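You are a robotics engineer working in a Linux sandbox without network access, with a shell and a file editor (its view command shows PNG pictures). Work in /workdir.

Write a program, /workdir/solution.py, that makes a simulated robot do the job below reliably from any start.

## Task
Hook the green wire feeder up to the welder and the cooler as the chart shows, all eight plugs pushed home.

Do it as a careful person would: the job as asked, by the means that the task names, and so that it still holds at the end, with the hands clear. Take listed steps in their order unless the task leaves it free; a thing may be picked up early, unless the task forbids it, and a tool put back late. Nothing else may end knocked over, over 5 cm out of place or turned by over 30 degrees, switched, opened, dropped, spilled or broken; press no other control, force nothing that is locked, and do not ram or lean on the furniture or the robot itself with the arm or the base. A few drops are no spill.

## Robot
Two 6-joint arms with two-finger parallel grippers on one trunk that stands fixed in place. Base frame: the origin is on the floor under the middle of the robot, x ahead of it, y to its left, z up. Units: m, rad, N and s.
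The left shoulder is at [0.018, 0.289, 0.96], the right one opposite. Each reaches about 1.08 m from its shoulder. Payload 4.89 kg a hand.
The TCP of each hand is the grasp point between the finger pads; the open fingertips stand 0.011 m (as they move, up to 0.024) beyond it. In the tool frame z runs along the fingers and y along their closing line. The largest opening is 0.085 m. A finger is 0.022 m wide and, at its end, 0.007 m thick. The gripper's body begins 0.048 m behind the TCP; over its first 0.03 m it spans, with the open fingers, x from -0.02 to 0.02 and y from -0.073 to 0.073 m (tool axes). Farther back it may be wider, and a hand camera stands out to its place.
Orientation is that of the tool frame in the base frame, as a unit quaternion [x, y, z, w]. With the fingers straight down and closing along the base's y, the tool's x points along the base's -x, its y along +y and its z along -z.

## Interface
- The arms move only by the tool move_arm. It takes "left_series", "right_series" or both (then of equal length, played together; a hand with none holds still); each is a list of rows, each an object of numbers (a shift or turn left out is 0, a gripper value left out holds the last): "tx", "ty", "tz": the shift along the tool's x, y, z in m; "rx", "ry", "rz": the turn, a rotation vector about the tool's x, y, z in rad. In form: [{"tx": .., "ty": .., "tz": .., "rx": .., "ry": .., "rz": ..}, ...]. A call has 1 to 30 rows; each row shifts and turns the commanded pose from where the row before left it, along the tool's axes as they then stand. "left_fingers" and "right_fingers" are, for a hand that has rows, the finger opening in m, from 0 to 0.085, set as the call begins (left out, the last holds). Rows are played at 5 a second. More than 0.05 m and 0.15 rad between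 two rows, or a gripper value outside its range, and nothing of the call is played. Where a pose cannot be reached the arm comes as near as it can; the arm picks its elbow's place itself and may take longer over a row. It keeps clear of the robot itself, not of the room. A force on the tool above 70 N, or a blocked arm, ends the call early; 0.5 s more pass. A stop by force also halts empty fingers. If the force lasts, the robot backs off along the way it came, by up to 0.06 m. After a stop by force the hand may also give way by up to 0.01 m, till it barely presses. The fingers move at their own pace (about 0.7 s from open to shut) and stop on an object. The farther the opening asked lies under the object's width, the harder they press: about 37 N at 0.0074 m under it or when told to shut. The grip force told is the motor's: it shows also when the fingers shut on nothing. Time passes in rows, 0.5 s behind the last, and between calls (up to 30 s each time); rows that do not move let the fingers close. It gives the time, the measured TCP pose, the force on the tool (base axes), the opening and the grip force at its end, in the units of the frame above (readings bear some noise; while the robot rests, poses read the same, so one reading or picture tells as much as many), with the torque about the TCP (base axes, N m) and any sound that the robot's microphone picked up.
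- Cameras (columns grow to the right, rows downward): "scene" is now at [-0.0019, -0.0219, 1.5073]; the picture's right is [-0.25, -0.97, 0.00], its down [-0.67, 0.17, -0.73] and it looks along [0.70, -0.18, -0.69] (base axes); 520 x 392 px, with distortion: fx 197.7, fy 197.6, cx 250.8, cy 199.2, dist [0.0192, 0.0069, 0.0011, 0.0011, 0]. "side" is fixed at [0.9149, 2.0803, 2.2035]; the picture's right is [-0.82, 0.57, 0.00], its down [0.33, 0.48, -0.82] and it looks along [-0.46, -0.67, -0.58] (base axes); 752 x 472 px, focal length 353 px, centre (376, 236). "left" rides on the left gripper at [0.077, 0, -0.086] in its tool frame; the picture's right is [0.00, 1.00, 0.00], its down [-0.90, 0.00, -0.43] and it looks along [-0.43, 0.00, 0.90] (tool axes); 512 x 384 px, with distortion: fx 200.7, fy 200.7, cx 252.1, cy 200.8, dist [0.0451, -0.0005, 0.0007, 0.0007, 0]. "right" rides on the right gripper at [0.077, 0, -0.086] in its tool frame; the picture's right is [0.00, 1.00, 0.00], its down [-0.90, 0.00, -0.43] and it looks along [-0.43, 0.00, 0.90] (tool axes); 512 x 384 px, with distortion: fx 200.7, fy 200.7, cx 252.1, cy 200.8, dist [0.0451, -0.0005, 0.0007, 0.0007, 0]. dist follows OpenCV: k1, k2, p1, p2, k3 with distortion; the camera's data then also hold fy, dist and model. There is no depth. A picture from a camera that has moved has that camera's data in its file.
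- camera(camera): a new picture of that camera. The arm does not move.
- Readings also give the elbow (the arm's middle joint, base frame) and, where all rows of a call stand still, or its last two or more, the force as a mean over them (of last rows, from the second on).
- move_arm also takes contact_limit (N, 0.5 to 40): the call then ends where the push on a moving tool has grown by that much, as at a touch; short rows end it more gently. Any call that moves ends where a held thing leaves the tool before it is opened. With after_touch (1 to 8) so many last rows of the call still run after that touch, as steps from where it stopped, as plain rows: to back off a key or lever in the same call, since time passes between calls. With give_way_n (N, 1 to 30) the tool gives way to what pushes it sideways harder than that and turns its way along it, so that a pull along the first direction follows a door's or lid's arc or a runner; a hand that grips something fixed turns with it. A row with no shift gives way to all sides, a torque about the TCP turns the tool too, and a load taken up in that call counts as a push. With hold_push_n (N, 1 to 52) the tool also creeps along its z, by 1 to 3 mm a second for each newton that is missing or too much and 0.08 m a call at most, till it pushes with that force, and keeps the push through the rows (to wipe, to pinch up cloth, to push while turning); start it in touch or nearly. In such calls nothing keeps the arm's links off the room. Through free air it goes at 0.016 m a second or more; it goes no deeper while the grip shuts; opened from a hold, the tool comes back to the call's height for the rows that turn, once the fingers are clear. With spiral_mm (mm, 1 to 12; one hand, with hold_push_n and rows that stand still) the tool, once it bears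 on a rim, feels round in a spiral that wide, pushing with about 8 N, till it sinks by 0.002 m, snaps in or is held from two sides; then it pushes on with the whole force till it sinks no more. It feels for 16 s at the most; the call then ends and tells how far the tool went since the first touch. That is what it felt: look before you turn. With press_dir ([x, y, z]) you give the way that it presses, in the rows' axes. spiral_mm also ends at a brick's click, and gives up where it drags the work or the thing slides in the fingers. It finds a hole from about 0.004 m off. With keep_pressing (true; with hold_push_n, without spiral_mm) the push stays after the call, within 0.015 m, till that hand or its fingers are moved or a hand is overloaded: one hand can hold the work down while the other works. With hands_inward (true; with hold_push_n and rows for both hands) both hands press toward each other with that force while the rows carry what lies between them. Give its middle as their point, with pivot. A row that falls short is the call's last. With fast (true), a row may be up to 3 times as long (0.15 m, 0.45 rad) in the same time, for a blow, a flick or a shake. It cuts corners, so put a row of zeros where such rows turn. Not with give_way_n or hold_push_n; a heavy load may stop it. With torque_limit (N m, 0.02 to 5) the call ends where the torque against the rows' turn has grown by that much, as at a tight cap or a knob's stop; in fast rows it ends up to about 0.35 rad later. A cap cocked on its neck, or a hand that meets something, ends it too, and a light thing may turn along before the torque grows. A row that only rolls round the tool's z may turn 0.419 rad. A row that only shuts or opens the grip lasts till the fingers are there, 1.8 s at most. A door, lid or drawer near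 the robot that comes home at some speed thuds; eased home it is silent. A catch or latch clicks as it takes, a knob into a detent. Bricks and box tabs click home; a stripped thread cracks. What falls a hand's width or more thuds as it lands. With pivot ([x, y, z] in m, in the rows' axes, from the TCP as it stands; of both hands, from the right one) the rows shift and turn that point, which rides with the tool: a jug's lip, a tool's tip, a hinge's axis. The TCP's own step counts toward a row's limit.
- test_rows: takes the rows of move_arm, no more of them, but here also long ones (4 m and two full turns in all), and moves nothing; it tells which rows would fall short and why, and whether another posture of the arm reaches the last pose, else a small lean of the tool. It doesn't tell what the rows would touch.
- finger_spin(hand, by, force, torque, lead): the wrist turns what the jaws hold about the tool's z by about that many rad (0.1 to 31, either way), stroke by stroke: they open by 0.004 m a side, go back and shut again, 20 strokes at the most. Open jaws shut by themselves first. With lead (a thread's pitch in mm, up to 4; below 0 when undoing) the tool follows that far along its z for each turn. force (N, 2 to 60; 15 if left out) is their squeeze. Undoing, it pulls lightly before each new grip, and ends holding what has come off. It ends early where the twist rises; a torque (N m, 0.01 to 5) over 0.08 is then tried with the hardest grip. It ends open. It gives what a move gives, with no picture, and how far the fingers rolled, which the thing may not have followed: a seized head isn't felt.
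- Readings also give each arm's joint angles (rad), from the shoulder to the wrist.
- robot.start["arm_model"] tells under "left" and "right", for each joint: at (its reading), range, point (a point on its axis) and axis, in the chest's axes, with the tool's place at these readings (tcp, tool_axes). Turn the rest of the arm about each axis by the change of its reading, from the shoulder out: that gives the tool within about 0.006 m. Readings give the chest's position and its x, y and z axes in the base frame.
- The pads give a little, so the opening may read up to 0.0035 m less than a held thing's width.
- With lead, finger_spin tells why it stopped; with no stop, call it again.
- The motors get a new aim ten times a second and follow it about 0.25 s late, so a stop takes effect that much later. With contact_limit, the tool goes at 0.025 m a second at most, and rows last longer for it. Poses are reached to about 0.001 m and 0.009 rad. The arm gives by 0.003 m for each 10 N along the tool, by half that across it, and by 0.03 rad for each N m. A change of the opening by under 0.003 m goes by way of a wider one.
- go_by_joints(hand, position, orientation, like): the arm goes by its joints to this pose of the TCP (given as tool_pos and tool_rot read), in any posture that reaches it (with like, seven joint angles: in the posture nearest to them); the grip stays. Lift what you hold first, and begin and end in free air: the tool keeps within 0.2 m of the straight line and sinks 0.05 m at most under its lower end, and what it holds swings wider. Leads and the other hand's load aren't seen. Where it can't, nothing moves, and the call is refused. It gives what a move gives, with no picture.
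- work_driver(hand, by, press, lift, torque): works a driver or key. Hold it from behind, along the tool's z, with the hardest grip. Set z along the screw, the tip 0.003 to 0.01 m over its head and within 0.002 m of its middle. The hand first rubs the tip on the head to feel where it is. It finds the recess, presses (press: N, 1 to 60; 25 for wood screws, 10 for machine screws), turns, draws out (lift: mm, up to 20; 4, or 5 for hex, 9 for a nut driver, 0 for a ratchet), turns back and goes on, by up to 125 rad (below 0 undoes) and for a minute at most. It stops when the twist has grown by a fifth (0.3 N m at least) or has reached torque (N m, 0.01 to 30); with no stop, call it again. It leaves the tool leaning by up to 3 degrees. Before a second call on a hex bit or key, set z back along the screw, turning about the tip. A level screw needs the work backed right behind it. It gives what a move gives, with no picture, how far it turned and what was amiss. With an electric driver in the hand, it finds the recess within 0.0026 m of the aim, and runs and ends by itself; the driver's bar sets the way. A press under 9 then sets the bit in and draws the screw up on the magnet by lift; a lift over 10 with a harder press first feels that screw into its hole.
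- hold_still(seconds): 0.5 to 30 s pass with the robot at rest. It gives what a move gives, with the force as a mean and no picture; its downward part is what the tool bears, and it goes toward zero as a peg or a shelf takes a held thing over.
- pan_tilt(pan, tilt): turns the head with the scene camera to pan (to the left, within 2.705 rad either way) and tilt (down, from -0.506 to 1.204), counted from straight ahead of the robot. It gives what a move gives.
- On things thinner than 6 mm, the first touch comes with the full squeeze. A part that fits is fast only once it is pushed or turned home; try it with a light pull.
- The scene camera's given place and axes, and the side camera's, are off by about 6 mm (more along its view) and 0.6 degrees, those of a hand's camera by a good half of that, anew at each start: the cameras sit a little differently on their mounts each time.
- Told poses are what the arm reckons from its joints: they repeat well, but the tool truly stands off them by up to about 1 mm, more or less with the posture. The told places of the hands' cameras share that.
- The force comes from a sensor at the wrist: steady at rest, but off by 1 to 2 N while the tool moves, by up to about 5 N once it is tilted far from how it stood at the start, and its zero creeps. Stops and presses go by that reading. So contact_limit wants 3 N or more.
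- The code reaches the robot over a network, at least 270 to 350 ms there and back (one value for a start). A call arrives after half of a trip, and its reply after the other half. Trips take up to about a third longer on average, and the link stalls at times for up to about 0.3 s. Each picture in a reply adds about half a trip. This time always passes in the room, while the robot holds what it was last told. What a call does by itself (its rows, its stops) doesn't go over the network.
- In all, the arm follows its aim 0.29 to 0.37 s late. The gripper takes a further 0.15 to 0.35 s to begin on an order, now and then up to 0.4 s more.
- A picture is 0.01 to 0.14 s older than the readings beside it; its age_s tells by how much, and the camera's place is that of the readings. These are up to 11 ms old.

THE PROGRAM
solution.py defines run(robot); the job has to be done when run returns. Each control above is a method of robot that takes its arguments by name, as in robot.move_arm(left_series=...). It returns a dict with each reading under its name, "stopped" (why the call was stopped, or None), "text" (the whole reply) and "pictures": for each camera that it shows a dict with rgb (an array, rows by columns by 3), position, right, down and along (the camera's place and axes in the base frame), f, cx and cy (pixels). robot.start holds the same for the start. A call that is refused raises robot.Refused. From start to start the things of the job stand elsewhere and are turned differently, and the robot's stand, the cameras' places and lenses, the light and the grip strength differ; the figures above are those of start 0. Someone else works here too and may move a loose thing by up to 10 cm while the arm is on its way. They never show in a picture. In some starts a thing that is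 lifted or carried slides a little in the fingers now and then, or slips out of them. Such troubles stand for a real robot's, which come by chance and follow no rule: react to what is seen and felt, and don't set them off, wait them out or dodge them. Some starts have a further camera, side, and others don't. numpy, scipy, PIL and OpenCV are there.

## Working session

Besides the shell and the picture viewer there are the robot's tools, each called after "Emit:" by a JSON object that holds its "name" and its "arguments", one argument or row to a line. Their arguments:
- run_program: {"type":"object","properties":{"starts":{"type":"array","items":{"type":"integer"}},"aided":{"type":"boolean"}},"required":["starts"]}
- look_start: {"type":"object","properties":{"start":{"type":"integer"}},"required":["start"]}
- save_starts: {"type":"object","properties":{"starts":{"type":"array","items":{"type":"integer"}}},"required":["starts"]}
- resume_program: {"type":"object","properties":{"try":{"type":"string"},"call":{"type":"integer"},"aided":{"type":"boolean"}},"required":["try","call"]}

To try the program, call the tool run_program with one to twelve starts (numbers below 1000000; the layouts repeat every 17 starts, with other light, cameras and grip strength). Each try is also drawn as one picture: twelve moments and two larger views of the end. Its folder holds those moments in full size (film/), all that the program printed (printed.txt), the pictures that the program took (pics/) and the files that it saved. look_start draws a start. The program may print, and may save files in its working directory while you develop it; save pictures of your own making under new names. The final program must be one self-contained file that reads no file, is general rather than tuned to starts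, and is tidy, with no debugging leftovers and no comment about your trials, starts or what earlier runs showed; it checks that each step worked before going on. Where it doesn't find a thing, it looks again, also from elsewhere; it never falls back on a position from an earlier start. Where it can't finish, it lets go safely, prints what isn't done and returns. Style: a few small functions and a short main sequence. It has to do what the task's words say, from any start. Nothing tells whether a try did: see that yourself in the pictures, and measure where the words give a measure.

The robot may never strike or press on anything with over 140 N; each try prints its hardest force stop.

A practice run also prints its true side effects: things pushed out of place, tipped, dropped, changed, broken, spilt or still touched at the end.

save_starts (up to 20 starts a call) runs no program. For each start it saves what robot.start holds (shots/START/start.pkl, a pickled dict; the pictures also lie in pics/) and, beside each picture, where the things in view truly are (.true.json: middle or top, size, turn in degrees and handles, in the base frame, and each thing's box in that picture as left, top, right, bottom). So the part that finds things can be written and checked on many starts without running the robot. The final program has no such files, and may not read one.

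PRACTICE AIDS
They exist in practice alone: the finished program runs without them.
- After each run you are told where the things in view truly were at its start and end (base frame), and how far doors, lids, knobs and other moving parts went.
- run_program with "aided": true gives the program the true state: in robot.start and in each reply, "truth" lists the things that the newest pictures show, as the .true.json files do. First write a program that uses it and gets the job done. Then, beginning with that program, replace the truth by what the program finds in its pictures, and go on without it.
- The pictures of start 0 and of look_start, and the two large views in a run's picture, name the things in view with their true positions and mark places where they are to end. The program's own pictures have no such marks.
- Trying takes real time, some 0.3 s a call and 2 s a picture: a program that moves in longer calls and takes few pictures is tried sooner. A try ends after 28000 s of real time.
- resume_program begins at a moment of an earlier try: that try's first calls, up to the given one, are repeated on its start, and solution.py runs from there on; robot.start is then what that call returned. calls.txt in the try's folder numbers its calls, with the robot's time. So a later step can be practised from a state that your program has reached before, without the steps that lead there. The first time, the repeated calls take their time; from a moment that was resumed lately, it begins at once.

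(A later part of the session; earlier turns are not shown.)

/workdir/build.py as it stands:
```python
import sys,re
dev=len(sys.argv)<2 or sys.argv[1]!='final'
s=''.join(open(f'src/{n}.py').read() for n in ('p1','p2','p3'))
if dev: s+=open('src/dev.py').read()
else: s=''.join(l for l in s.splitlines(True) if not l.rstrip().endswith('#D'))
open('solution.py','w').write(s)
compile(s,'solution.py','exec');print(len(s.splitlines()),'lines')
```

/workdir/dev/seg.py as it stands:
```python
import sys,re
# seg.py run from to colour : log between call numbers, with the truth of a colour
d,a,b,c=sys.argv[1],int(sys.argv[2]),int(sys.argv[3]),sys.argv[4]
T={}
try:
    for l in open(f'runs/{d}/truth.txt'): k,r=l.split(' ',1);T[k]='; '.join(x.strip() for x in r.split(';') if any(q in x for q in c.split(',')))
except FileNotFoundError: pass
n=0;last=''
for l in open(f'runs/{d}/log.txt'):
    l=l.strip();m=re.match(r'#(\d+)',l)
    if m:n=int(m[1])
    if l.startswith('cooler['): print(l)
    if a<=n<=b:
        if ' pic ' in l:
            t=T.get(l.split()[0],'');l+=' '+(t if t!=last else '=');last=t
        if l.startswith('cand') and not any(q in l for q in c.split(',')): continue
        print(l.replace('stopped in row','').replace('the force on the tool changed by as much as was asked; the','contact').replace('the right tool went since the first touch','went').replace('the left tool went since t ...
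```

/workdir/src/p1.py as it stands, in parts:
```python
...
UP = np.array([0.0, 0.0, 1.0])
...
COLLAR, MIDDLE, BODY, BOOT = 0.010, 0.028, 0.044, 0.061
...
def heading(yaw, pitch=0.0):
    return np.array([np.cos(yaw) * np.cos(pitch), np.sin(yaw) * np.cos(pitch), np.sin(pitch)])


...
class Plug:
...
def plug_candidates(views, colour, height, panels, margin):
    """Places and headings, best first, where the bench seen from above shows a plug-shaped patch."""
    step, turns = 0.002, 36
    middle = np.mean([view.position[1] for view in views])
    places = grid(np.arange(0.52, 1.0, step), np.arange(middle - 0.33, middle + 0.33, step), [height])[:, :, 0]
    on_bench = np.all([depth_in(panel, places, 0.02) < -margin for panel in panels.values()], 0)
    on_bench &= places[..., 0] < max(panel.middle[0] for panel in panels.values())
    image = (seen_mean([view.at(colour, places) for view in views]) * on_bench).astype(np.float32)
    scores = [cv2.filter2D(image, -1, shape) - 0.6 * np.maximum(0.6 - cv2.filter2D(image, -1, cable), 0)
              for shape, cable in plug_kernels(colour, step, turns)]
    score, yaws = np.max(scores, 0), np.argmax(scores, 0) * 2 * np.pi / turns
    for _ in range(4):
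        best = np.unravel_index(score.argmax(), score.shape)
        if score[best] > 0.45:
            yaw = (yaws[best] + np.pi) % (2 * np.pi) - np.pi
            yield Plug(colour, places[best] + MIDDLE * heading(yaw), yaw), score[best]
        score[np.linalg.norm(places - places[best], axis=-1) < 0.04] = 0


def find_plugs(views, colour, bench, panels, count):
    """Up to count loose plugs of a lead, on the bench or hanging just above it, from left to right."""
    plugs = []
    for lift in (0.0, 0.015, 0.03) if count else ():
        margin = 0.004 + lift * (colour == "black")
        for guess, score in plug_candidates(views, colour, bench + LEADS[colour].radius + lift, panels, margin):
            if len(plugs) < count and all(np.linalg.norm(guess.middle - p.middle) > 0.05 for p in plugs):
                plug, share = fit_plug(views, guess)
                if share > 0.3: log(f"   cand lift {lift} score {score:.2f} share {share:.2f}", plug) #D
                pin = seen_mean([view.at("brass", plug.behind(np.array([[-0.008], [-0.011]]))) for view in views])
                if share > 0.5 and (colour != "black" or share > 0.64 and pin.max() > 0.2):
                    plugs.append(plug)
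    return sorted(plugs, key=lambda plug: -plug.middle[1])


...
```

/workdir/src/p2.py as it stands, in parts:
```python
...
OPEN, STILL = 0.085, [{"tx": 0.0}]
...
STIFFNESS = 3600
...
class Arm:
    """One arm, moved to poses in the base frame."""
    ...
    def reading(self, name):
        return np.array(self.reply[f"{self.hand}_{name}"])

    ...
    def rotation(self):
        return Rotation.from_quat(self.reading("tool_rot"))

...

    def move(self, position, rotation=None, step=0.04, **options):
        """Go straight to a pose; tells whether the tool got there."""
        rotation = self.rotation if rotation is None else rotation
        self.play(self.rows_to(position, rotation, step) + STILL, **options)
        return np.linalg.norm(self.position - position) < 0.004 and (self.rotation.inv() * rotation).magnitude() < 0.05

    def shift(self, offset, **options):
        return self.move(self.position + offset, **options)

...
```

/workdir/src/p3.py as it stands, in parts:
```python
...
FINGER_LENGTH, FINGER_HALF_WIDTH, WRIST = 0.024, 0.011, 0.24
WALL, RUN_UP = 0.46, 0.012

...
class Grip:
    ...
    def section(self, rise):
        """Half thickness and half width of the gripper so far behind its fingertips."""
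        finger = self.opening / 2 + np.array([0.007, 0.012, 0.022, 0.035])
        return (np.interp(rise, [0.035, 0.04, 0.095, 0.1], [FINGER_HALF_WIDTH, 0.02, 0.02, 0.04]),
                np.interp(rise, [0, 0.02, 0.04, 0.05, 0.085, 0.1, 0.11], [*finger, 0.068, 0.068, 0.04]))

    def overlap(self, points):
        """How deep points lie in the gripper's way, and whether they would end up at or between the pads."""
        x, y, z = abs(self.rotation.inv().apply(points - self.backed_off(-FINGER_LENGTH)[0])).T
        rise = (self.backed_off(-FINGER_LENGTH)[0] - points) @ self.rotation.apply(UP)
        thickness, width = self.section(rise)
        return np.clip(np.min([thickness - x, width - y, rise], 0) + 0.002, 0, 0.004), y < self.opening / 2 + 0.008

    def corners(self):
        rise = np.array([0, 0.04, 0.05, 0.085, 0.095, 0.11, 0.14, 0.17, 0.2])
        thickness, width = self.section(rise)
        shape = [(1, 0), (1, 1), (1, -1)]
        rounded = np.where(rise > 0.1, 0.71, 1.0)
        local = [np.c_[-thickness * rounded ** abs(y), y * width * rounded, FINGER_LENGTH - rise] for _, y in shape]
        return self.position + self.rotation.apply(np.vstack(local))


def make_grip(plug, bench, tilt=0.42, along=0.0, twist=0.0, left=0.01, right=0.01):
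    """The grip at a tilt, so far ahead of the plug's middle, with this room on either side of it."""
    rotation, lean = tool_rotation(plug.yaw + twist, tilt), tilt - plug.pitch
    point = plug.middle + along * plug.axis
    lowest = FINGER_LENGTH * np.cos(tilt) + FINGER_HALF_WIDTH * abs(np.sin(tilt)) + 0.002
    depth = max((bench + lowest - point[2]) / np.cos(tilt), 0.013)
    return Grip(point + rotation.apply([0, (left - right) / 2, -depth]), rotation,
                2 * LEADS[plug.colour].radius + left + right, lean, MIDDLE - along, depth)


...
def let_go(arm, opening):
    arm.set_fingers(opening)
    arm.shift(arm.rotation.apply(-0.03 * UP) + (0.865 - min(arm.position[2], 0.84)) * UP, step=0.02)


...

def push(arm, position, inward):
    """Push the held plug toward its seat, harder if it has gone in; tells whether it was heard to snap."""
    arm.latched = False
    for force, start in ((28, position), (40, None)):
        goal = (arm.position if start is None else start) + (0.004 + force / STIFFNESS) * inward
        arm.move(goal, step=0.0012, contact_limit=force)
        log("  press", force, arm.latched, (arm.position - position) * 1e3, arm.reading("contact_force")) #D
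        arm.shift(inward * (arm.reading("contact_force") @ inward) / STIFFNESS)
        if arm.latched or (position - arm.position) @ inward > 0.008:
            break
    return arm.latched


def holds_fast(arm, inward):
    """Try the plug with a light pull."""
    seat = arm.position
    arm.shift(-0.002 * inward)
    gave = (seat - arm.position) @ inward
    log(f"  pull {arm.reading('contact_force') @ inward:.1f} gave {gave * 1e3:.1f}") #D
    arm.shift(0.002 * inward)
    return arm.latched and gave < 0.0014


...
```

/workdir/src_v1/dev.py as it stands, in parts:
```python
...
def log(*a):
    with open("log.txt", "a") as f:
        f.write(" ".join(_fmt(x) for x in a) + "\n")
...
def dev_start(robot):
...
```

```bash
cd /workdir; cat dev/e1.py dev/exp.py dev/sum.py; ls runs; python dev/sum.py 013 | head -120
```

```text
def run(robot):
    dev_start(robot)
    arm=Arm(robot,'right');arm.reply=robot.move_arm(right_series=STILL)
    rot=arm.rotation;side=rot.apply([0,1,0]);inward=np.cross(side,UP);pos=arm.position+0.0072*inward-0.0011*UP
    def tr():
        r=robot.camera(camera='right')
        P=[x for x in r['truth'] if 'black plug' in x['name'] and x['centre'][1]>-0.25][0]
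        return f"plug {P['centre']} pitch {90-P['tilt']} yaw {P['yaw']+90}"
    log(tr())
    d=arm.rotation.inv().apply(inward).tolist()
    for dz in (0,-2,-2,-2):
        v=arm.rotation.inv().apply(UP*dz*1e-3/2)
        arm.play(2*[dict(tx=v[0],ty=v[1],tz=v[2])]+5*STILL,hold_push_n=22,press_dir=d)
        log(' dz',dz,(arm.position-pos)*1e3,arm.reading('contact_force'),arm.reading('wrist_torque'),arm.latched,tr())
import sys
s=''.join(open(f'src/{n}.py').read() for n in ('p1','p2','p3','dev'))
open('solution.py','w').write(s+open(sys.argv[1]).read())
import sys,glob,re,numpy as np
# one line per attempt
for d in sorted(sum((glob.glob(f'runs/{a}*') for a in sys.argv[1:]),[])):
    print('==',d); line=''
    for l in open(d+'/log.txt'):
        l=l.strip()
        if l.startswith('JOB'):
            if line: print(line)
            m=re.match(r"JOB (\w+) \[(.*)\] (\d+) (\S+)",l); line=f"{m[1]}{m[2].count(',')+1} t{float(m[4]):.0f}"
        elif l.startswith('#') and ' pic ' in l: last=l.split()[0]
        elif l.startswith('in the way'): line+=' ROOM '+l.split()[3].split('[')[0]
        elif l.startswith('refit'):
            p=l.split(); y=re.search(r'yaw (\S+) pitch (\S+)\]',l); line+=f" {last} y{y[1]}"+(f" p{y[2]}" if abs(int(y[2]))>9 else '')+(f" fit{p[1]}/{p[2]}" if min(float(p[1]),float(p[2]))<.6 else ''); fresh=1
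        elif l.startswith('grip') and 'y' in line[6:]:
            m=re.match(r'grip \((.*)\) risk (\S+)',l)
            if ' #' in line and (m[1]!='0.42, 0.0, 0.0, 0.01, 0.01' or float(m[2])>.5): line+=f" g({m[1].replace(' ','').replace('0.','.')}) r{m[2]}"
        elif l.startswith('gap'): line+=' gap%.0f'%(1e3*float(l.split()[1]))
        elif l.startswith(('touch','end')): line+=' '+l[0]+'%.0f'%float(re.search(r'\[\s*(\S+)',l)[1])
        elif l.startswith('press'):
            v=[float(x) for x in re.search(r'\[(.*?)\]',l)[1].split()]; line+=' P'+l.split()[1]+('!' if 'True' in l else '-')+'(%.0f,%.1f)'%(v[0],v[2])
        elif l.startswith('aim'):
            v=re.search(r'\[(.*?)\] (\S+)',l); line+=' a%.1f'%float(v[1].split()[0])+('' if float(v[2])<.15 else '?'+v[2])
        elif l.startswith('short'): line+='' if abs(float(l.split()[1]))<2 else ' short'+l.split()[1]
        elif l.startswith('check'):
            v=np.array(l[l.find('[')+1:-1].split(),float); line+='' if v.min()>.7 else ' '+l
        elif l.startswith('joined'): line+='' if l=='joined True True' else ' '+l
        elif l.startswith('pull'): line+='' if float(l.split()[-1])<1 else ' '+l
        elif l.startswith('NOTE'): line+=' '+l[5:]
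        elif l.startswith('#') and ('stopped' in l or 'heard' in l or 'short' in l):
            if 'thud' in l: line+=' THUD'
            if 'changed by as much' in l: pass
            elif 'sank' in l or ('heard: snap' in l and 'stopped' not in l): pass
            else: line+=' <'+l.split()[0]+' '+l[l.find('gap')+9:][:100]+'>'
        elif 'mount None' in l: print(l)
    print(line)
002_start0
003_start0
004_start0
005_start0
005_start1
005_start10
005_start11
005_start2
005_start3
005_start4
005_start5
005_start6
005_start7
005_start8
005_start9
006_start1
006_start14
006_start15
006_start4
006_start8
006_start9
007_start0
008_start0
009_start0
009_start6
010_start1
010_start11
010_start14
010_start15
010_start3
010_start5
010_start8
010_start9
011_start5
012_start1
012_start10
012_start12
012_start15
012_start2
012_start3
012_start4
012_start7
013_start13
013_start16
013_start18
013_start21
013_start25
013_start29
013_start3
013_start32
016_start32
== runs/013_start13
blue2 t50 #26 y8 gap17 a-0.8 P28!(5,-0.8)
blue1 t101 #48 y12 gap16 a0.0 P28!(3,-0.0)
red2 t156 #70 y-10 gap17 a1.0 P28!(3,-1.2)
red1 t211 #92 y14 gap16 a-0.2 P28!(3,-0.1)
black2 t282 ROOM yellow #120 y-4 gap19
black2 t316 #135 y2 gap25 a-1.0 P28!(1,-1.1)
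black1 t360 #155 y-35 gap23 a0.2 P28!(1,-0.2)
yellow2 t406 #175 y5 gap19 a1.0 P28!(4,-1.7)
yellow1 t448 #195 y-16 gap19 a0.2 P28!(5,-1.1) check black welder [0.66  0.738] check black feeder [0.679 0.707]
== runs/013_start16
blue2 t51 #26 y-2 gap17 a-1.5 P28!(5,-1.1)
blue1 t104 #46 y20 gap16 a-0.5 P28!(4,-0.8)
red2 t157 #66 y-9 gap17 a0.8 P28!(7,-1.2)
red1 t205 #88 y12 gap17 a-0.2 P28!(4,-1.2)
black2 t280 #116 y14 gap25 a-1.8 P28!(1,-0.4)
black1 t327 #136 y-24 gap23 a0.0 P28!(-1,-0.0)
yellow2 t373 #156 y1 gap19 a0.5 P28!(6,-0.8)
yellow1 t418 #176 y-1 gap19 a0.0 P28!(5,-0.6)
== runs/013_start18
 joined True False outer first
red2 t50 #28 y15 gap17 a0.8 P28!(2,-1.5)
red1 t106 #48 y16 gap16 a1.0 P28!(2,-0.9)
blue2 t155 #68 y-2 gap17 a0.5 P28!(4,-1.5)
blue1 t202 #88 y-9 gap16 a-1.2 P28!(6,-0.3)
black2 t266 #116 y-12 gap25 a-0.5 P28!(0,-0.4)
black1 t310 #136 y-47 gap23 a0.5 P28!(2,1.1)
yellow2 t357 #156 y1 gap18 a1.2 P28!(1,0.2)
yellow1 t398 #176 y-13 gap19 a0.5 P28!(1,-0.8) check black feeder [0.593 0.574] check black welder [0.498 0.646]
== runs/013_start21
blue2 t51 #26 y-28 gap17 a-0.5 P28!(-2,-0.5)
blue1 t103 #46 y10 gap16 a0.5 P28!(1,0.5)
red2 t152 #66 y-3 gap17 a1.8 P28!(-0,-1.3)
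red1 t198 #86 y6 gap17 a0.5 P28!(1,-0.4)
black2 t250
black2 t259
black2 t268 #118 y9 gap25 a-0.2 P28!(1,-0.3)
black1 t318 check black welder [0.428 0.447] reopened black welder
black2 t342
black2 t351
black2 t359
black2 t387
black2 t396
black2 t406
yellow2 t414 #190 y7 gap19 a1.8 P28!(1,-0.6)
yellow1 t462 #210 y-15 gap19 a0.0 P28!(1,-0.1)
black2 t521
black2 t527
black2 t534
== runs/013_start25
blue2 t49 #26 y-5 gap17 a-1.5 P28!(6,-1.4)
blue1 t98 #48 y13 gap16 a-0.2 P28!(5,-0.5)
red2 t153 #70 y-13 gap17 a0.5 P28!(6,-0.8)
red1 t206 #92 y11 gap17 a-0.2 P28!(6,-0.8)
black2 t275 ROOM yellow #120 y-7 gap19
black2 t309 #135 y35 gap25 a-1.5 P28!(4,-1.0)
black1 t355 #155 y-30 gap23 a0.8 P28!(1,-0.8)
yellow2 t398 #175 y1 gap19 a0.5 P28!(6,-0.8)
yellow1 t438 #195 y-12 gap19 a0.0 P28!(7,-0.6) check black welder [0.493 0.585] check black feeder [0.551 0.619]
== runs/013_start29
blue2 t49 #26 y-1 gap17 a-0.2 P28!(5,-1.7)
blue1 t100 #46 y16 gap16 a0.8 P28!(4,-0.4)
red2 t147 #66 y-23 gap17 a1.5 P28!(5,-1.1)
red1 t195 #88 y3 gap17 a-0.2 P28!(1,-1.1)
black2 t264 ROOM yellow #116 y1 gap19
black2 t298 #131 y27 gap25 a-0.5 P28!(4,-0.3)
black1 t343 #151 y-27 gap23 a-0.5 P28!(3,0.6)
yellow2 t387 #171 y3 gap19 a1.5 P28!(5,-0.4)
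yellow1 t429 #191 y-26 gap19 a-0.2 P28!(6,-0.7)
== runs/013_start3
blue2 t51 ROOM red #26 y-0 gap17
blue2 t91 #41 y19 gap17 a-2.0 P28!(4,-0.7)
blue1 t140 #63 y17 gap16 a-1.8 P28!(2,0.1)
red2 t198 #85 y-2 gap17 a0.2 P28!(4,-1.5)
red1 t252 #107 y14 gap17 a-1.5 P28!(2,-0.8)
black2 t325 #135 y15 gap25 a-2.0 P28!(2,-0.4)
black1 t371 #155 y-29 gap23 a-0.5 P28!(1,0.5)
yellow2 t415 #175 y13 gap19 a0.0 P28!(4,-0.4)
yellow1 t460 #195 y-6 gap18 a-0.8 P28!(-1,0.2)
== runs/013_start32
blue2 t49 #26 y4 gap17 a-0.5 P28!(4,-1.2)
blue1 t98 #48 y15 gap16 a0.0 P28!(1,-0.1)
red2 t152 ROOM yellow #70 y6 gap19
red2 t194 ROOM yellow #85 y-5 gap17 a1.5 P28!(2,-1.8)
red1 t241 #107 y8 gap17 a0.0 P28!(2,-0.2)
black2 t312 #135 y1 gap25 a0.5 P28!(0,0.2)
black1 t357 #155 y-10 gap23 a-0.8 P28-(-7,1.1) P40-(-6,0.0) P28-(-7,-2.9) P40-(-6,-2.1) P28-(-16,0.2)
black1 t435 #188 y-8 gap23 a-0.8 P28-(-9,0.9) P28-(-8,-1.6) P28-(-17,0.8)
black1 t499 #217 y-7 gap23 a-0.8 P28-(-8,1.3) P40!(-1,-0.9)
yellow2 t546 #239 y3 gap19 a0.5 P28!(-1,-0.8)
yellow1 t588 #259 y17 gap19 a1.0 P28-(-13,-1.5) P28-(-12,-1.2) P28-(-10,-0.8)
yellow1 t646 #286 y0 gap19 a1.5 P28!(-3,-0.8) check black welder [0.612 0.704] check black feeder [0.56  0.632]
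```

```bash
cd /workdir; sed -n 156,170p runs/013_start32/calls.txt; python dev/seg.py 013_start32 153 168 black
```

```text
156 371.6 s move_arm
157 375.6 s move_arm
158 377.9 s move_arm
159 380.2 s move_arm
160 382.2 s move_arm
161 384.1 s move_arm
162 384.4 s camera
163 386.4 s move_arm
164 391.8 s move_arm
165 393.1 s move_arm
166 396.5 s move_arm
167 397.8 s move_arm
168 400.6 s move_arm
169 402.1 s move_arm
170 407.7 s move_arm
cooler[0.8969 0.1365 0.8031 yaw 11.8] feeder[0.8942 -0.1042 0.8031 yaw -0.1] welder[0.9295 -0.3709 0.8021 yaw -0.8]
#153 pic right black [0.857, -0.223, 0.755] -7 8; black [0.909, -0.305, 0.802] 1 0
cand lift 0.0 score 0.72 share 0.89 black[0.8554 -0.2231 0.7548 yaw -10 pitch -9]
grip (0.42, 0.0, 0.0, 0.01, 0.01) risk 0.0 soft 27
#155 pic right =
grip (0.42, 0.0, 0.0, 0.01, 0.01) risk 0.0 soft 29
refit 1.00 0.78 black[0.8550 -0.2230 0.7534 yaw -10 pitch 0]
short 1.6 depth 17.6
gap 0.023
#162 pic right black [0.845, -0.206, 0.799] 4 8; black [0.909, -0.305, 0.803] 1 1
aim [-0.75 -1.  ] 0.01
#164 t=391.8 right [0.8509, -0.2068, 0.8222] F [-5.6  0.5  0. ] gap 0.023  23 (right hand): contact []
press 28 False [-7.2  0.1  1.1] [-5.6  0.5  0. ]
#166 t=396.5 right [0.852, -0.2067, 0.8211] F [-5.1  1.   0.4] gap 0.023  13 (right hand): contact []
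press 40 False [-6.1  0.2  0. ] [-5.1  1.   0.4]
```

```bash
cd /workdir; python - <<'E'
s=open('src/p3.py').read()
a=s.index('def push(arm'); b=s.index('def holds_fast')
s=s[:a]+'''def push(arm, position, inward):
    """Push the held plug toward its seat, and rock it if it sticks part of the way in; tells whether it snapped."""
    arm.latched = False
    arm.move(position + (0.004 + PUSH / STIFFNESS) * inward, step=0.0012, contact_limit=PUSH)
    log("  press", 28, arm.latched, (arm.position - position) * 1e3, arm.reading("contact_force")) #D
    for rise in (0.0, -0.005, -0.005, 0.01, 0.006):
        if not arm.latched and (position - arm.position) @ inward < 0.01:
            arm.shift(rise * UP, step=0.001, rest=5, hold_push_n=PUSH + 4,
                      press_dir=arm.rotation.inv().apply(inward).tolist())
            log("  press", f"R{rise * 1e3:.0f}", arm.latched, (arm.position - position) * 1e3, arm.reading("contact_force")) #D
    arm.shift(inward * (arm.reading("contact_force") @ inward) / STIFFNESS)
    return arm.latched


'''+s[b:]
s=s.replace("WALL, RUN_UP = 0.46, 0.012","WALL, RUN_UP, PUSH = 0.46, 0.012, 28")
open('src/p3.py','w').write(s)
s=open('src/p2.py').read()
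s=s.replace('''step=0.04, **options):
        """Go straight to a pose; tells whether the tool got there."""''','''step=0.04, rest=1, **options):
        """Go straight to a pose and rest there for some rows; tells whether the tool got there."""''').replace("step) + STILL, **options)","step) + rest * STILL, **options)")
open('src/p2.py','w').write(s)
E
cat > dev/e1.py <<'E'
def run(robot):
    dev_start(robot)
    arm=Arm(robot,'right');arm.reply=robot.move_arm(right_series=STILL)
    rot=arm.rotation;side=rot.apply([0,1,0]);inward=np.cross(side,UP);pos=arm.position+(0.016+0.008)*inward
    def tr():
        r=robot.camera(camera='right')
        P=[x for x in r['truth'] if 'black plug' in x['name'] and x['centre'][1]>-0.25][0]
        return f"plug {P['centre']} pitch {90-P['tilt']} yaw {P['yaw']+90}"
    log(tr())
    r=push(arm,pos,inward)
    log(r,tr(),arm.reading('contact_force'))
    log(holds_fast(arm,inward),tr())
    let_go(arm,0.05)
    log(tr())
E
python dev/exp.py dev/e1.py
```

```text
(no output)
```

Emit:
{"name": "resume_program", "arguments": {
  "try": "013_start32",
  "call": 163,
  "aided": true
}}

```text
start 32: the program ran to its end; ended at 409 s after 13 calls; force stops 0; side effects: none; picture: runs/017_start32/film.png
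truly, at the start (base frame, m): black power lead middle [0.714, -0.336, 0.75]; black plug middle [0.8, -0.272, 0.752], turned -88.0 degrees; black plug middle [0.804, -0.394, 0.753], turned -88.0 degrees; yellow control lead middle [0.682, -0.234, 0.744]; yellow plug middle [0.794, -0.093, 0.749], turned -84.0 degrees; yellow plug middle [0.82, -0.351, 0.749], turned -85.0 degrees; blue hose middle [0.729, 0.077, 0.745]; blue plug middle [0.812, 0.144, 0.748], turned -85.0 degrees; blue plug middle [0.822, 0.024, 0.748], turned -85.0 degrees; red hose middle [0.684, 0.091, 0.745]; red plug middle [0.821, 0.204, 0.748], turned -95.0 degrees; red plug middle [0.799, -0.045, 0.748], turned -95.0 degrees
truly, at the end (base frame, m): black power lead middle [0.801, -0.264, 0.797]; black plug middle [0.872, -0.207, 0.801], turned -91.0 degrees; black plug middle [0.909, -0.305, 0.803], turned -89.0 degrees; yellow control lead middle [0.676, -0.233, 0.744]; yellow plug middle [0.78, -0.087, 0.749], turned -85.0 degrees; yellow plug middle [0.82, -0.351, 0.749], turned -85.0 degrees; blue hose middle [0.787, 0.043, 0.796]; blue plug middle [0.882, 0.101, 0.801], turned -81.0 degrees; blue plug middle [0.871, -0.005, 0.802], turned -87.0 degrees; red hose middle [0.741, 0.036, 0.784]; red plug middle [0.868, 0.165, 0.801], turned -79.0 degrees; red plug middle [0.872, -0.07, 0.801], turned -89.0 degrees; green wire feeder middle [1.057, -0.105, 0.841], turned -90.0 degrees; red inverter welder middle [1.065, -0.373, 0.851], turned -91.0 degrees; grey water cooler middle [1.035, 0.166, 0.835], turned -78.0 degrees
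```

```bash
cd /workdir; grep -v ' pic ' runs/017_start32/log.txt; cat runs/017_start32/calls.txt | tail -14
```

```text
plug [0.849, -0.207, 0.806] pitch 8 yaw 4.0
      #3 t=393.5 right [0.8511, -0.207, 0.8223] F [-6.6  0.6 -0.6] gap 0.023 stopped in row 23 (right hand): the force on the tool changed by as much as was asked; the []
  press 28 False [-7.2  0.3  0.8] [-6.6  0.6 -0.6]
  press R0 False [-6.8  0.4  0.9] [-31.6   0.6   4.6]
      #5 t=398.7 right [0.8579, -0.2067, 0.8184] F [-26.   -0.1   5.7] gap 0.023  ['heard: snap']
  press R-5 True [-0.4  0.6 -3.1] [-26.   -0.1   5.7]
True plug [0.872, -0.207, 0.803] pitch 2 yaw 0.0 [-3.4  2.6  2. ]
  pull 4.0 gave 0.1
True plug [0.872, -0.207, 0.803] pitch 2 yaw 0.0
plug [0.872, -0.207, 0.801] pitch -1 yaw -1.0
163 386.4 s move_arm
164 387.6 s move_arm
165 387.9 s camera
166 393.5 s move_arm
167 395.6 s move_arm
168 398.7 s move_arm
169 400.0 s move_arm
170 400.4 s camera
171 401.9 s move_arm
172 403.2 s move_arm
173 403.5 s camera
174 406.0 s move_arm
175 408.0 s move_arm
176 408.3 s camera
```

```bash
cd /workdir; python - <<'E'
s=open('src/p3.py').read()
a=s.index('    def overlap(self'); b=s.index('def make_grip')
s=s[:a]+'''    def overlap(self, points):
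        """How deep points lie in the gripper's way, and whether they would end up at or between the pads."""
        x, y, z = self.rotation.inv().apply(points - self.position).T
        thickness, width = self.section(FINGER_LENGTH - z)
        depth = np.min([thickness - abs(x), width - abs(y), FINGER_LENGTH - z], 0)
        return np.clip(depth + 0.002, 0, 0.004), abs(y) < self.opening / 2 + 0.008

    def corners(self):
        """Points along the middle and the two edges of the side that faces the machines."""
        rise = np.array([0, 0.04, 0.05, 0.085, 0.095, 0.11, 0.14, 0.17, 0.2])
        thickness, width = self.section(rise)
        rounded = np.where(rise > 0.1, 0.71, 1.0)
        middle = np.c_[-thickness, 0 * width, FINGER_LENGTH - rise]
        edge = np.c_[-thickness * rounded, width * rounded, FINGER_LENGTH - rise]
        return self.position + self.rotation.apply(np.vstack([middle, edge, edge * [1, -1, 1]]))


'''+s[b:]
open('src/p3.py','w').write(s)
s=open('src/p1.py').read()
s=s.replace("yield Plug(colour, places[best] + MIDDLE * heading(yaw), yaw), score[best]","yield Plug(colour, places[best] + MIDDLE * heading(yaw), yaw)")
s=s.replace("for guess, score in plug_candidates","for guess in plug_candidates").replace("score {score:.2f} share","share")
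open('src/p1.py','w').write(s)
E
sed -i "s/line+=' P'+l.split()\[1\]/line+=' P'+l.split()[1]/" dev/sum.py; python build.py; python -m pyflakes solution.py 2>&1 | head
```

```text
975 lines
python3.13: No module named pyflakes
```

Emit:
{"name": "run_program", "arguments": {
  "starts": [21,32,35,37,40,43,46,48,49,53],
  "aided": true
}}

```text
start 21: the program ran to its end; ended at 454 s after 198 calls; force stops 0; side effects: none; picture: runs/018_start21/film.png
truly, at the start (base frame, m): black power lead middle [0.702, -0.453, 0.747]; black plug middle [0.781, -0.38, 0.752], turned -82.0 degrees; black plug middle [0.799, -0.499, 0.752], turned -81.0 degrees; yellow control lead middle [0.619, -0.457, 0.742]; yellow plug middle [0.727, -0.313, 0.749], turned -83.0 degrees; yellow plug middle [0.76, -0.569, 0.749], turned -83.0 degrees; blue hose middle [0.725, -0.038, 0.745]; blue plug middle [0.831, -0.029, 0.748], turned -119.0 degrees; blue plug middle [0.773, -0.134, 0.748], turned -119.0 degrees; red hose middle [0.677, -0.084, 0.745]; red plug middle [0.81, 0.034, 0.748], turned -93.0 degrees; red plug middle [0.796, -0.216, 0.748], turned -93.0 degrees
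truly, at the end (base frame, m): black power lead middle [0.784, -0.414, 0.795]; black plug middle [0.871, -0.356, 0.802], turned -91.0 degrees; black plug middle [0.873, -0.471, 0.801], turned -87.0 degrees; yellow control lead middle [0.75, -0.413, 0.772]; yellow plug middle [0.869, -0.287, 0.801], turned -90.0 degrees; yellow plug middle [0.874, -0.537, 0.802], turned -87.0 degrees; blue hose middle [0.793, -0.093, 0.797]; blue plug middle [0.892, -0.03, 0.802], turned -84.0 degrees; blue plug middle [0.872, -0.153, 0.802], turned -89.0 degrees; red hose middle [0.752, -0.096, 0.786]; red plug middle [0.884, 0.036, 0.801], turned -83.0 degrees; red plug middle [0.872, -0.219, 0.802], turned -90.0 degrees
All eight plugs are home.

start 32: the program ran to its end; ended at 537 s after 236 calls; force stops 0; side effects: none; picture: runs/018_start32/film.png
truly, at the start (base frame, m): black power lead middle [0.714, -0.336, 0.75]; black plug middle [0.8, -0.272, 0.752], turned -88.0 degrees; black plug middle [0.804, -0.394, 0.753], turned -88.0 degrees; yellow control lead middle [0.682, -0.234, 0.744]; yellow plug middle [0.794, -0.093, 0.749], turned -84.0 degrees; yellow plug middle [0.82, -0.351, 0.749], turned -85.0 degrees; blue hose middle [0.729, 0.077, 0.745]; blue plug middle [0.812, 0.144, 0.748], turned -85.0 degrees; blue plug middle [0.822, 0.024, 0.748], turned -85.0 degrees; red hose middle [0.684, 0.091, 0.745]; red plug middle [0.821, 0.204, 0.748], turned -95.0 degrees; red plug middle [0.799, -0.045, 0.748], turned -95.0 degrees
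truly, at the end (base frame, m): black power lead middle [0.802, -0.264, 0.795]; black plug middle [0.872, -0.207, 0.801], turned -91.0 degrees; black plug middle [0.909, -0.306, 0.802], turned -89.0 degrees; yellow control lead middle [0.764, -0.255, 0.768]; yellow plug middle [0.869, -0.137, 0.8], turned -89.0 degrees; yellow plug middle [0.905, -0.37, 0.802], turned -91.0 degrees; blue hose middle [0.787, 0.043, 0.796]; blue plug middle [0.882, 0.101, 0.801], turned -81.0 degrees; blue plug middle [0.872, -0.005, 0.802], turned -87.0 degrees; red hose middle [0.741, 0.037, 0.783]; red plug middle [0.868, 0.165, 0.801], turned -79.0 degrees; red plug middle [0.872, -0.07, 0.801], turned -89.0 degrees
All eight plugs are home.

start 35: the program ran to its end; ended at 471 s after 200 calls; force stops 0; side effects: none; picture: runs/018_start35/film.png
truly, at the start (base frame, m): black power lead middle [0.677, -0.288, 0.747]; black plug middle [0.776, -0.247, 0.752], turned -102.0 degrees; black plug middle [0.752, -0.365, 0.752], turned -101.0 degrees; yellow control lead middle [0.613, -0.285, 0.74]; yellow plug middle [0.735, -0.154, 0.749], turned -89.0 degrees; yellow plug middle [0.741, -0.41, 0.749], turned -89.0 degrees; blue hose middle [0.661, -0.029, 0.745]; blue plug middle [0.75, 0.03, 0.748], turned -91.0 degrees; blue plug middle [0.749, -0.09, 0.748], turned -91.0 degrees; red hose middle [0.698, 0.056, 0.748]; red plug middle [0.797, 0.214, 0.748], turned -73.0 degrees; red plug middle [0.844, -0.046, 0.748], turned -80.0 degrees
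truly, at the end (base frame, m): black power lead middle [0.778, -0.262, 0.796]; black plug middle [0.869, -0.208, 0.802], turned -94.0 degrees; black plug middle [0.864, -0.326, 0.802], turned -92.0 degrees; yellow control lead middle [0.743, -0.258, 0.773]; yellow plug middle [0.87, -0.139, 0.802], turned -93.0 degrees; yellow plug middle [0.859, -0.392, 0.802], turned -92.0 degrees; blue hose middle [0.78, 0.045, 0.797]; blue plug middle [0.86, 0.107, 0.802], turned -84.0 degrees; blue plug middle [0.879, -0.006, 0.801], turned -90.0 degrees; red hose middle [0.736, 0.042, 0.786]; red plug middle [0.851, 0.172, 0.801], turned -83.0 degrees; red plug middle [0.876, -0.072, 0.801], turned -92.0 degrees
All eight plugs are home.

start 37: the program ran to its end; ended at 512 s after 219 calls; force stops 0; side effects: none; picture: runs/018_start37/film.png
truly, at the start (base frame, m): black power lead middle [0.722, -0.385, 0.747]; black plug middle [0.792, -0.304, 0.752], turned -75.0 degrees; black plug middle [0.823, -0.42, 0.752], turned -75.0 degrees; yellow control lead middle [0.652, -0.383, 0.744]; yellow plug middle [0.744, -0.228, 0.749], turned -77.0 degrees; yellow plug middle [0.803, -0.481, 0.749], turned -77.0 degrees; blue hose middle [0.725, 0.007, 0.745]; blue plug middle [0.788, 0.094, 0.748], turned -70.0 degrees; blue plug middle [0.829, -0.019, 0.748], turned -70.0 degrees; red hose middle [0.687, 0.044, 0.745]; red plug middle [0.816, 0.166, 0.748], turned -91.0 degrees; red plug middle [0.81, -0.084, 0.748], turned -91.0 degrees
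truly, at the end (base frame, m): black power lead middle [0.801, -0.306, 0.794]; black plug middle [0.872, -0.256, 0.802], turned -92.0 degrees; black plug middle [0.908, -0.356, 0.802], turned -98.0 degrees; yellow control lead middle [0.756, -0.296, 0.77]; yellow plug middle [0.87, -0.187, 0.801], turned -90.0 degrees; yellow plug middle [0.893, -0.419, 0.802], turned -102.0 degrees; blue hose middle [0.801, -0.009, 0.796]; blue plug middle [0.909, 0.044, 0.801], turned -75.0 degrees; blue plug middle [0.871, -0.055, 0.802], turned -87.0 degrees; red hose middle [0.751, -0.021, 0.783]; red plug middle [0.888, 0.106, 0.801], turned -73.0 degrees; red plug middle [0.872, -0.12, 0.801], turned -88.0 degrees
All eight plugs are home.

start 40: the program ran to its end; ended at 501 s after 215 calls; force stops 0; side effects: none; picture: runs/018_start40/film.png
truly, at the start (base frame, m): black power lead middle [0.724, -0.436, 0.747]; black plug middle [0.797, -0.357, 0.752], turned -77.0 degrees; black plug middle [0.824, -0.475, 0.752], turned -77.0 degrees; yellow control lead middle [0.672, -0.439, 0.744]; yellow plug middle [0.78, -0.294, 0.749], turned -83.0 degrees; yellow plug middle [0.813, -0.552, 0.749], turned -83.0 degrees; blue hose middle [0.66, -0.041, 0.745]; blue plug middle [0.742, 0.028, 0.748], turned -84.0 degrees; blue plug middle [0.755, -0.091, 0.748], turned -84.0 degrees; red hose middle [0.629, -0.053, 0.744]; red plug middle [0.754, 0.073, 0.748], turned -89.0 degrees; red plug middle [0.757, -0.176, 0.748], turned -89.0 degrees
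truly, at the end (base frame, m): black power lead middle [0.79, -0.358, 0.795]; black plug middle [0.865, -0.3, 0.802], turned -93.0 degrees; black plug middle [0.892, -0.415, 0.801], turned -92.0 degrees; yellow control lead middle [0.751, -0.351, 0.776]; yellow plug middle [0.865, -0.231, 0.802], turned -93.0 degrees; yellow plug middle [0.886, -0.48, 0.801], turned -93.0 degrees; blue hose middle [0.781, -0.041, 0.798]; blue plug middle [0.867, 0.016, 0.801], turned -92.0 degrees; blue plug middle [0.874, -0.098, 0.802], turned -91.0 degrees; red hose middle [0.743, -0.039, 0.786]; red plug middle [0.868, 0.082, 0.801], turned -91.0 degrees; red plug middle [0.871, -0.163, 0.801], turned -92.0 degrees
All eight plugs are home.

start 43: the program ran to its end; ended at 461 s after 197 calls; force stops 0; side effects: none; picture: runs/018_start43/film.png
truly, at the start (base frame, m): black power lead middle [0.692, -0.471, 0.747]; black plug middle [0.775, -0.403, 0.752], turned -85.0 degrees; black plug middle [0.786, -0.523, 0.752], turned -85.0 degrees; yellow control lead middle [0.692, -0.462, 0.744]; yellow plug middle [0.807, -0.32, 0.749], turned -81.0 degrees; yellow plug middle [0.831, -0.578, 0.749], turned -88.0 degrees; blue hose middle [0.763, -0.029, 0.745]; blue plug middle [0.867, -0.006, 0.748], turned -112.0 degrees; blue plug middle [0.822, -0.118, 0.748], turned -112.0 degrees; red hose middle [0.644, -0.125, 0.745]; red plug middle [0.713, 0.038, 0.748], turned -67.0 degrees; red plug middle [0.809, -0.192, 0.748], turned -67.0 degrees
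truly, at the end (base frame, m): black power lead middle [0.794, -0.418, 0.793]; black plug middle [0.885, -0.361, 0.801], turned -89.0 degrees; black plug middle [0.881, -0.476, 0.801], turned -88.0 degrees; yellow control lead middle [0.756, -0.419, 0.774]; yellow plug middle [0.88, -0.292, 0.802], turned -87.0 degrees; yellow plug middle [0.88, -0.542, 0.802], turned -89.0 degrees; blue hose middle [0.808, -0.092, 0.797]; blue plug middle [0.915, -0.035, 0.802], turned -88.0 degrees; blue plug middle [0.875, -0.157, 0.802], turned -89.0 degrees; red hose middle [0.771, -0.096, 0.785]; red plug middle [0.912, 0.031, 0.802], turned -88.0 degrees; red plug middle [0.878, -0.224, 0.801], turned -87.0 degrees
All eight plugs are home.

start 46: the program ran to its end; ended at 689 s after 282 calls; force stops 0; side effects: none; picture: runs/018_start46/film.png
truly, at the start (base frame, m): black power lead middle [0.724, -0.46, 0.747]; black plug middle [0.775, -0.366, 0.752], turned -63.0 degrees; black plug middle [0.831, -0.472, 0.752], turned -62.0 degrees; yellow control lead middle [0.68, -0.441, 0.744]; yellow plug middle [0.804, -0.309, 0.749], turned -89.0 degrees; yellow plug middle [0.808, -0.569, 0.749], turned -89.0 degrees; blue hose middle [0.685, -0.017, 0.745]; blue plug middle [0.775, 0.041, 0.748], turned -91.0 degrees; blue plug middle [0.773, -0.079, 0.748], turned -91.0 degrees; red hose middle [0.666, 0.033, 0.745]; red plug middle [0.832, 0.096, 0.748], turned -114.0 degrees; red plug middle [0.731, -0.133, 0.748], turned -114.0 degrees
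truly, at the end (base frame, m): black power lead middle [0.805, -0.363, 0.794]; black plug middle [0.872, -0.306, 0.802], turned -91.0 degrees; black plug middle [0.916, -0.41, 0.801], turned -92.0 degrees; yellow control lead middle [0.764, -0.356, 0.772]; yellow plug middle [0.87, -0.237, 0.801], turned -90.0 degrees; yellow plug middle [0.908, -0.475, 0.801], turned -94.0 degrees; blue hose middle [0.794, -0.046, 0.796]; blue plug middle [0.892, 0.02, 0.801], turned -80.0 degrees; blue plug middle [0.872, -0.104, 0.802], turned -88.0 degrees; red hose middle [0.749, -0.052, 0.784]; red plug middle [0.879, 0.084, 0.801], turned -79.0 degrees; red plug middle [0.872, -0.169, 0.801], turned -90.0 degrees
All eight plugs are home.

start 48: the program ran to its end; ended at 533 s after 226 calls; force stops 0; side effects: none; picture: runs/018_start48/film.png
truly, at the start (base frame, m): black power lead middle [0.666, -0.474, 0.747]; black plug middle [0.721, -0.382, 0.752], turned -65.0 degrees; black plug middle [0.772, -0.491, 0.752], turned -65.0 degrees; yellow control lead middle [0.663, -0.444, 0.744]; yellow plug middle [0.821, -0.355, 0.749], turned -107.0 degrees; yellow plug middle [0.746, -0.604, 0.749], turned -107.0 degrees; blue hose middle [0.697, -0.166, 0.745]; blue plug middle [0.789, -0.111, 0.748], turned -93.0 degrees; blue plug middle [0.783, -0.231, 0.748], turned -93.0 degrees; red hose middle [0.642, -0.181, 0.745]; red plug middle [0.755, -0.044, 0.748], turned -84.0 degrees; red plug middle [0.781, -0.292, 0.748], turned -84.0 degrees
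truly, at the end (base frame, m): black power lead middle [0.783, -0.405, 0.794]; black plug middle [0.869, -0.354, 0.802], turned -93.0 degrees; black plug middle [0.877, -0.459, 0.801], turned -90.0 degrees; yellow control lead middle [0.745, -0.401, 0.772]; yellow plug middle [0.867, -0.285, 0.801], turned -91.0 degrees; yellow plug middle [0.872, -0.524, 0.801], turned -92.0 degrees; blue hose middle [0.778, -0.098, 0.797]; blue plug middle [0.863, -0.04, 0.801], turned -91.0 degrees; blue plug middle [0.872, -0.152, 0.802], turned -89.0 degrees; red hose middle [0.741, -0.096, 0.784]; red plug middle [0.863, 0.026, 0.802], turned -90.0 degrees; red plug middle [0.871, -0.217, 0.801], turned -91.0 degrees
All eight plugs are home.

start 49: the program ran to its end; ended at 463 s after 201 calls; force stops 0; side effects: none; picture: runs/018_start49/film.png
truly, at the start (base frame, m): black power lead middle [0.714, -0.336, 0.75]; black plug middle [0.8, -0.272, 0.752], turned -88.0 degrees; black plug middle [0.804, -0.394, 0.753], turned -88.0 degrees; yellow control lead middle [0.682, -0.234, 0.744]; yellow plug middle [0.794, -0.093, 0.749], turned -84.0 degrees; yellow plug middle [0.82, -0.351, 0.749], turned -85.0 degrees; blue hose middle [0.729, 0.077, 0.745]; blue plug middle [0.812, 0.144, 0.748], turned -85.0 degrees; blue plug middle [0.822, 0.024, 0.748], turned -85.0 degrees; red hose middle [0.684, 0.091, 0.745]; red plug middle [0.821, 0.204, 0.748], turned -95.0 degrees; red plug middle [0.799, -0.045, 0.748], turned -95.0 degrees
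truly, at the end (base frame, m): black power lead middle [0.801, -0.264, 0.795]; black plug middle [0.872, -0.207, 0.801], turned -91.0 degrees; black plug middle [0.909, -0.306, 0.802], turned -88.0 degrees; yellow control lead middle [0.763, -0.257, 0.772]; yellow plug middle [0.87, -0.137, 0.801], turned -90.0 degrees; yellow plug middle [0.905, -0.37, 0.801], turned -91.0 degrees; blue hose middle [0.787, 0.043, 0.796]; blue plug middle [0.882, 0.101, 0.801], turned -81.0 degrees; blue plug middle [0.871, -0.005, 0.802], turned -87.0 degrees; red hose middle [0.741, 0.037, 0.783]; red plug middle [0.868, 0.165, 0.801], turned -80.0 degrees; red plug middle [0.871, -0.07, 0.801], turned -89.0 degrees
All eight plugs are home.

start 53: the program ran to its end; ended at 503 s after 219 calls; force stops 0; side effects: none; picture: runs/018_start53/film.png
truly, at the start (base frame, m): black power lead middle [0.697, -0.366, 0.747]; black plug middle [0.779, -0.297, 0.752], turned -84.0 degrees; black plug middle [0.792, -0.417, 0.752], turned -84.0 degrees; yellow control lead middle [0.677, -0.381, 0.744]; yellow plug middle [0.783, -0.234, 0.749], turned -82.0 degrees; yellow plug middle [0.819, -0.492, 0.749], turned -82.0 degrees; blue hose middle [0.694, 0.057, 0.745]; blue plug middle [0.795, 0.091, 0.748], turned -106.0 degrees; blue plug middle [0.763, -0.025, 0.748], turned -106.0 degrees; red hose middle [0.643, 0.051, 0.745]; red plug middle [0.779, 0.166, 0.748], turned -94.0 degrees; red plug middle [0.76, -0.083, 0.748], turned -94.0 degrees
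truly, at the end (base frame, m): black power lead middle [0.781, -0.317, 0.796]; black plug middle [0.872, -0.257, 0.802], turned -90.0 degrees; black plug middle [0.866, -0.379, 0.801], turned -88.0 degrees; yellow control lead middle [0.745, -0.317, 0.775]; yellow plug middle [0.87, -0.187, 0.801], turned -91.0 degrees; yellow plug middle [0.866, -0.445, 0.802], turned -88.0 degrees; blue hose middle [0.779, -0.003, 0.797]; blue plug middle [0.864, 0.063, 0.801], turned -83.0 degrees; blue plug middle [0.872, -0.054, 0.802], turned -88.0 degrees; red hose middle [0.736, -0.007, 0.785]; red plug middle [0.854, 0.128, 0.801], turned -82.0 degrees; red plug middle [0.872, -0.119, 0.801], turned -89.0 degrees
All eight plugs are home.
```

```bash
cd /workdir; python dev/sum.py 018 | grep -v -E '^[a-z]+[12] t[0-9]+ #[0-9]+ y-?[0-9]+ gap[0-9]+ a-?[0-9.]+ P28!\([^)]*\)$'
```

```text
== runs/018_start21
black2 t257 #112 y8 gap25 a-0.5 P28-(-4,-0.9) PR0-(-2,-0.9) PR-5!(-0,-1.1)
yellow1 t396 #174 y-18 gap19 a0.2 P28!(3,-0.0) check black welder [0.668 0.718] check black feeder [0.609 0.678]
== runs/018_start32
red2 t155 ROOM yellow #70 y9 gap19
red2 t198 ROOM yellow #85 y-5 gap17 a1.2 P28!(3,-1.5)
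black1 t360
black1 t364
black1 t373 #163 y-10 p-11 gap23 a-0.8 P28!(-1,0.7)
yellow2 t420 #183 y4 gap20 a1.5 P28-(-11,-1.3) P28-(-12,-1.0) P28-(-10,0.1) PR0!(-0,-0.0)
yellow1 t480 #212 y2 gap19 a0.2 P28!(-0,-1.4) check black welder [0.659 0.732] check black feeder [0.648 0.674]
== runs/018_start35
 joined True False outer first
== runs/018_start37
blue2 t52 ROOM red #26 y-1 gap17
yellow1 t455 #195 y-8 gap19 a0.5 P28!(-1,-0.3) check black welder [0.657 0.902]
== runs/018_start40
black2 t274 ROOM yellow #116 y8 gap19
== runs/018_start43
red1 t202 #86 y34 gap17 a-0.5 P28!(-0,-0.1) joined False False
black2 t264 #112 y5 gap25 a-1.2 P28-(-4,-1.3) PR0!(-0,-0.6)
yellow1 t403 #173 y-3 gap19 a0.5 P28!(-4,-0.6) check black feeder [0.624 0.743]
== runs/018_start46
blue1 t101 #46 y19 p-10 gap0
blue1 t134
blue1 t138 #61 y20 gap16 a0.5 P28-(4,-1.3) PR0-(10,-1.0) PR-5-(17,-1.9) PR-5-(17,-2.0) PR10-(17,-1.7) PR6-(17,-1.4) P28-(6,-0.7) PR0-(12,-5.0) PR-5-(17,-6.2) PR-5-(17,-6.3) PR10-(17,-6.0) PR6-(17,-5.7) P28-(11,-0.4) PR0-(15,-3.8) PR-5-(17,-4.9) PR-5-(17,-5.0) PR10-(17,-4.8) PR6-(17,-4.5)
black2 t293 ROOM yellow #111 y-1 gap19
== runs/018_start48
blue2 t52 ROOM red #26 y5 gap17
black2 t303 ROOM yellow #127 y-21 gap19
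yellow1 t473 #202 y-30 gap19 a0.5 P28!(1,-0.9) check black welder [0.593 0.589] check black feeder [0.662 0.749]
== runs/018_start49
red2 t158 ROOM yellow #68 y-5 gap17 a1.2 P28!(3,-0.8)
black2 t271 #116 y0 gap25 a0.5 P28-(-3,-0.6) PR0!(-1,0.1)
== runs/018_start53
black2 t281 ROOM yellow #120 y9 gap19
```

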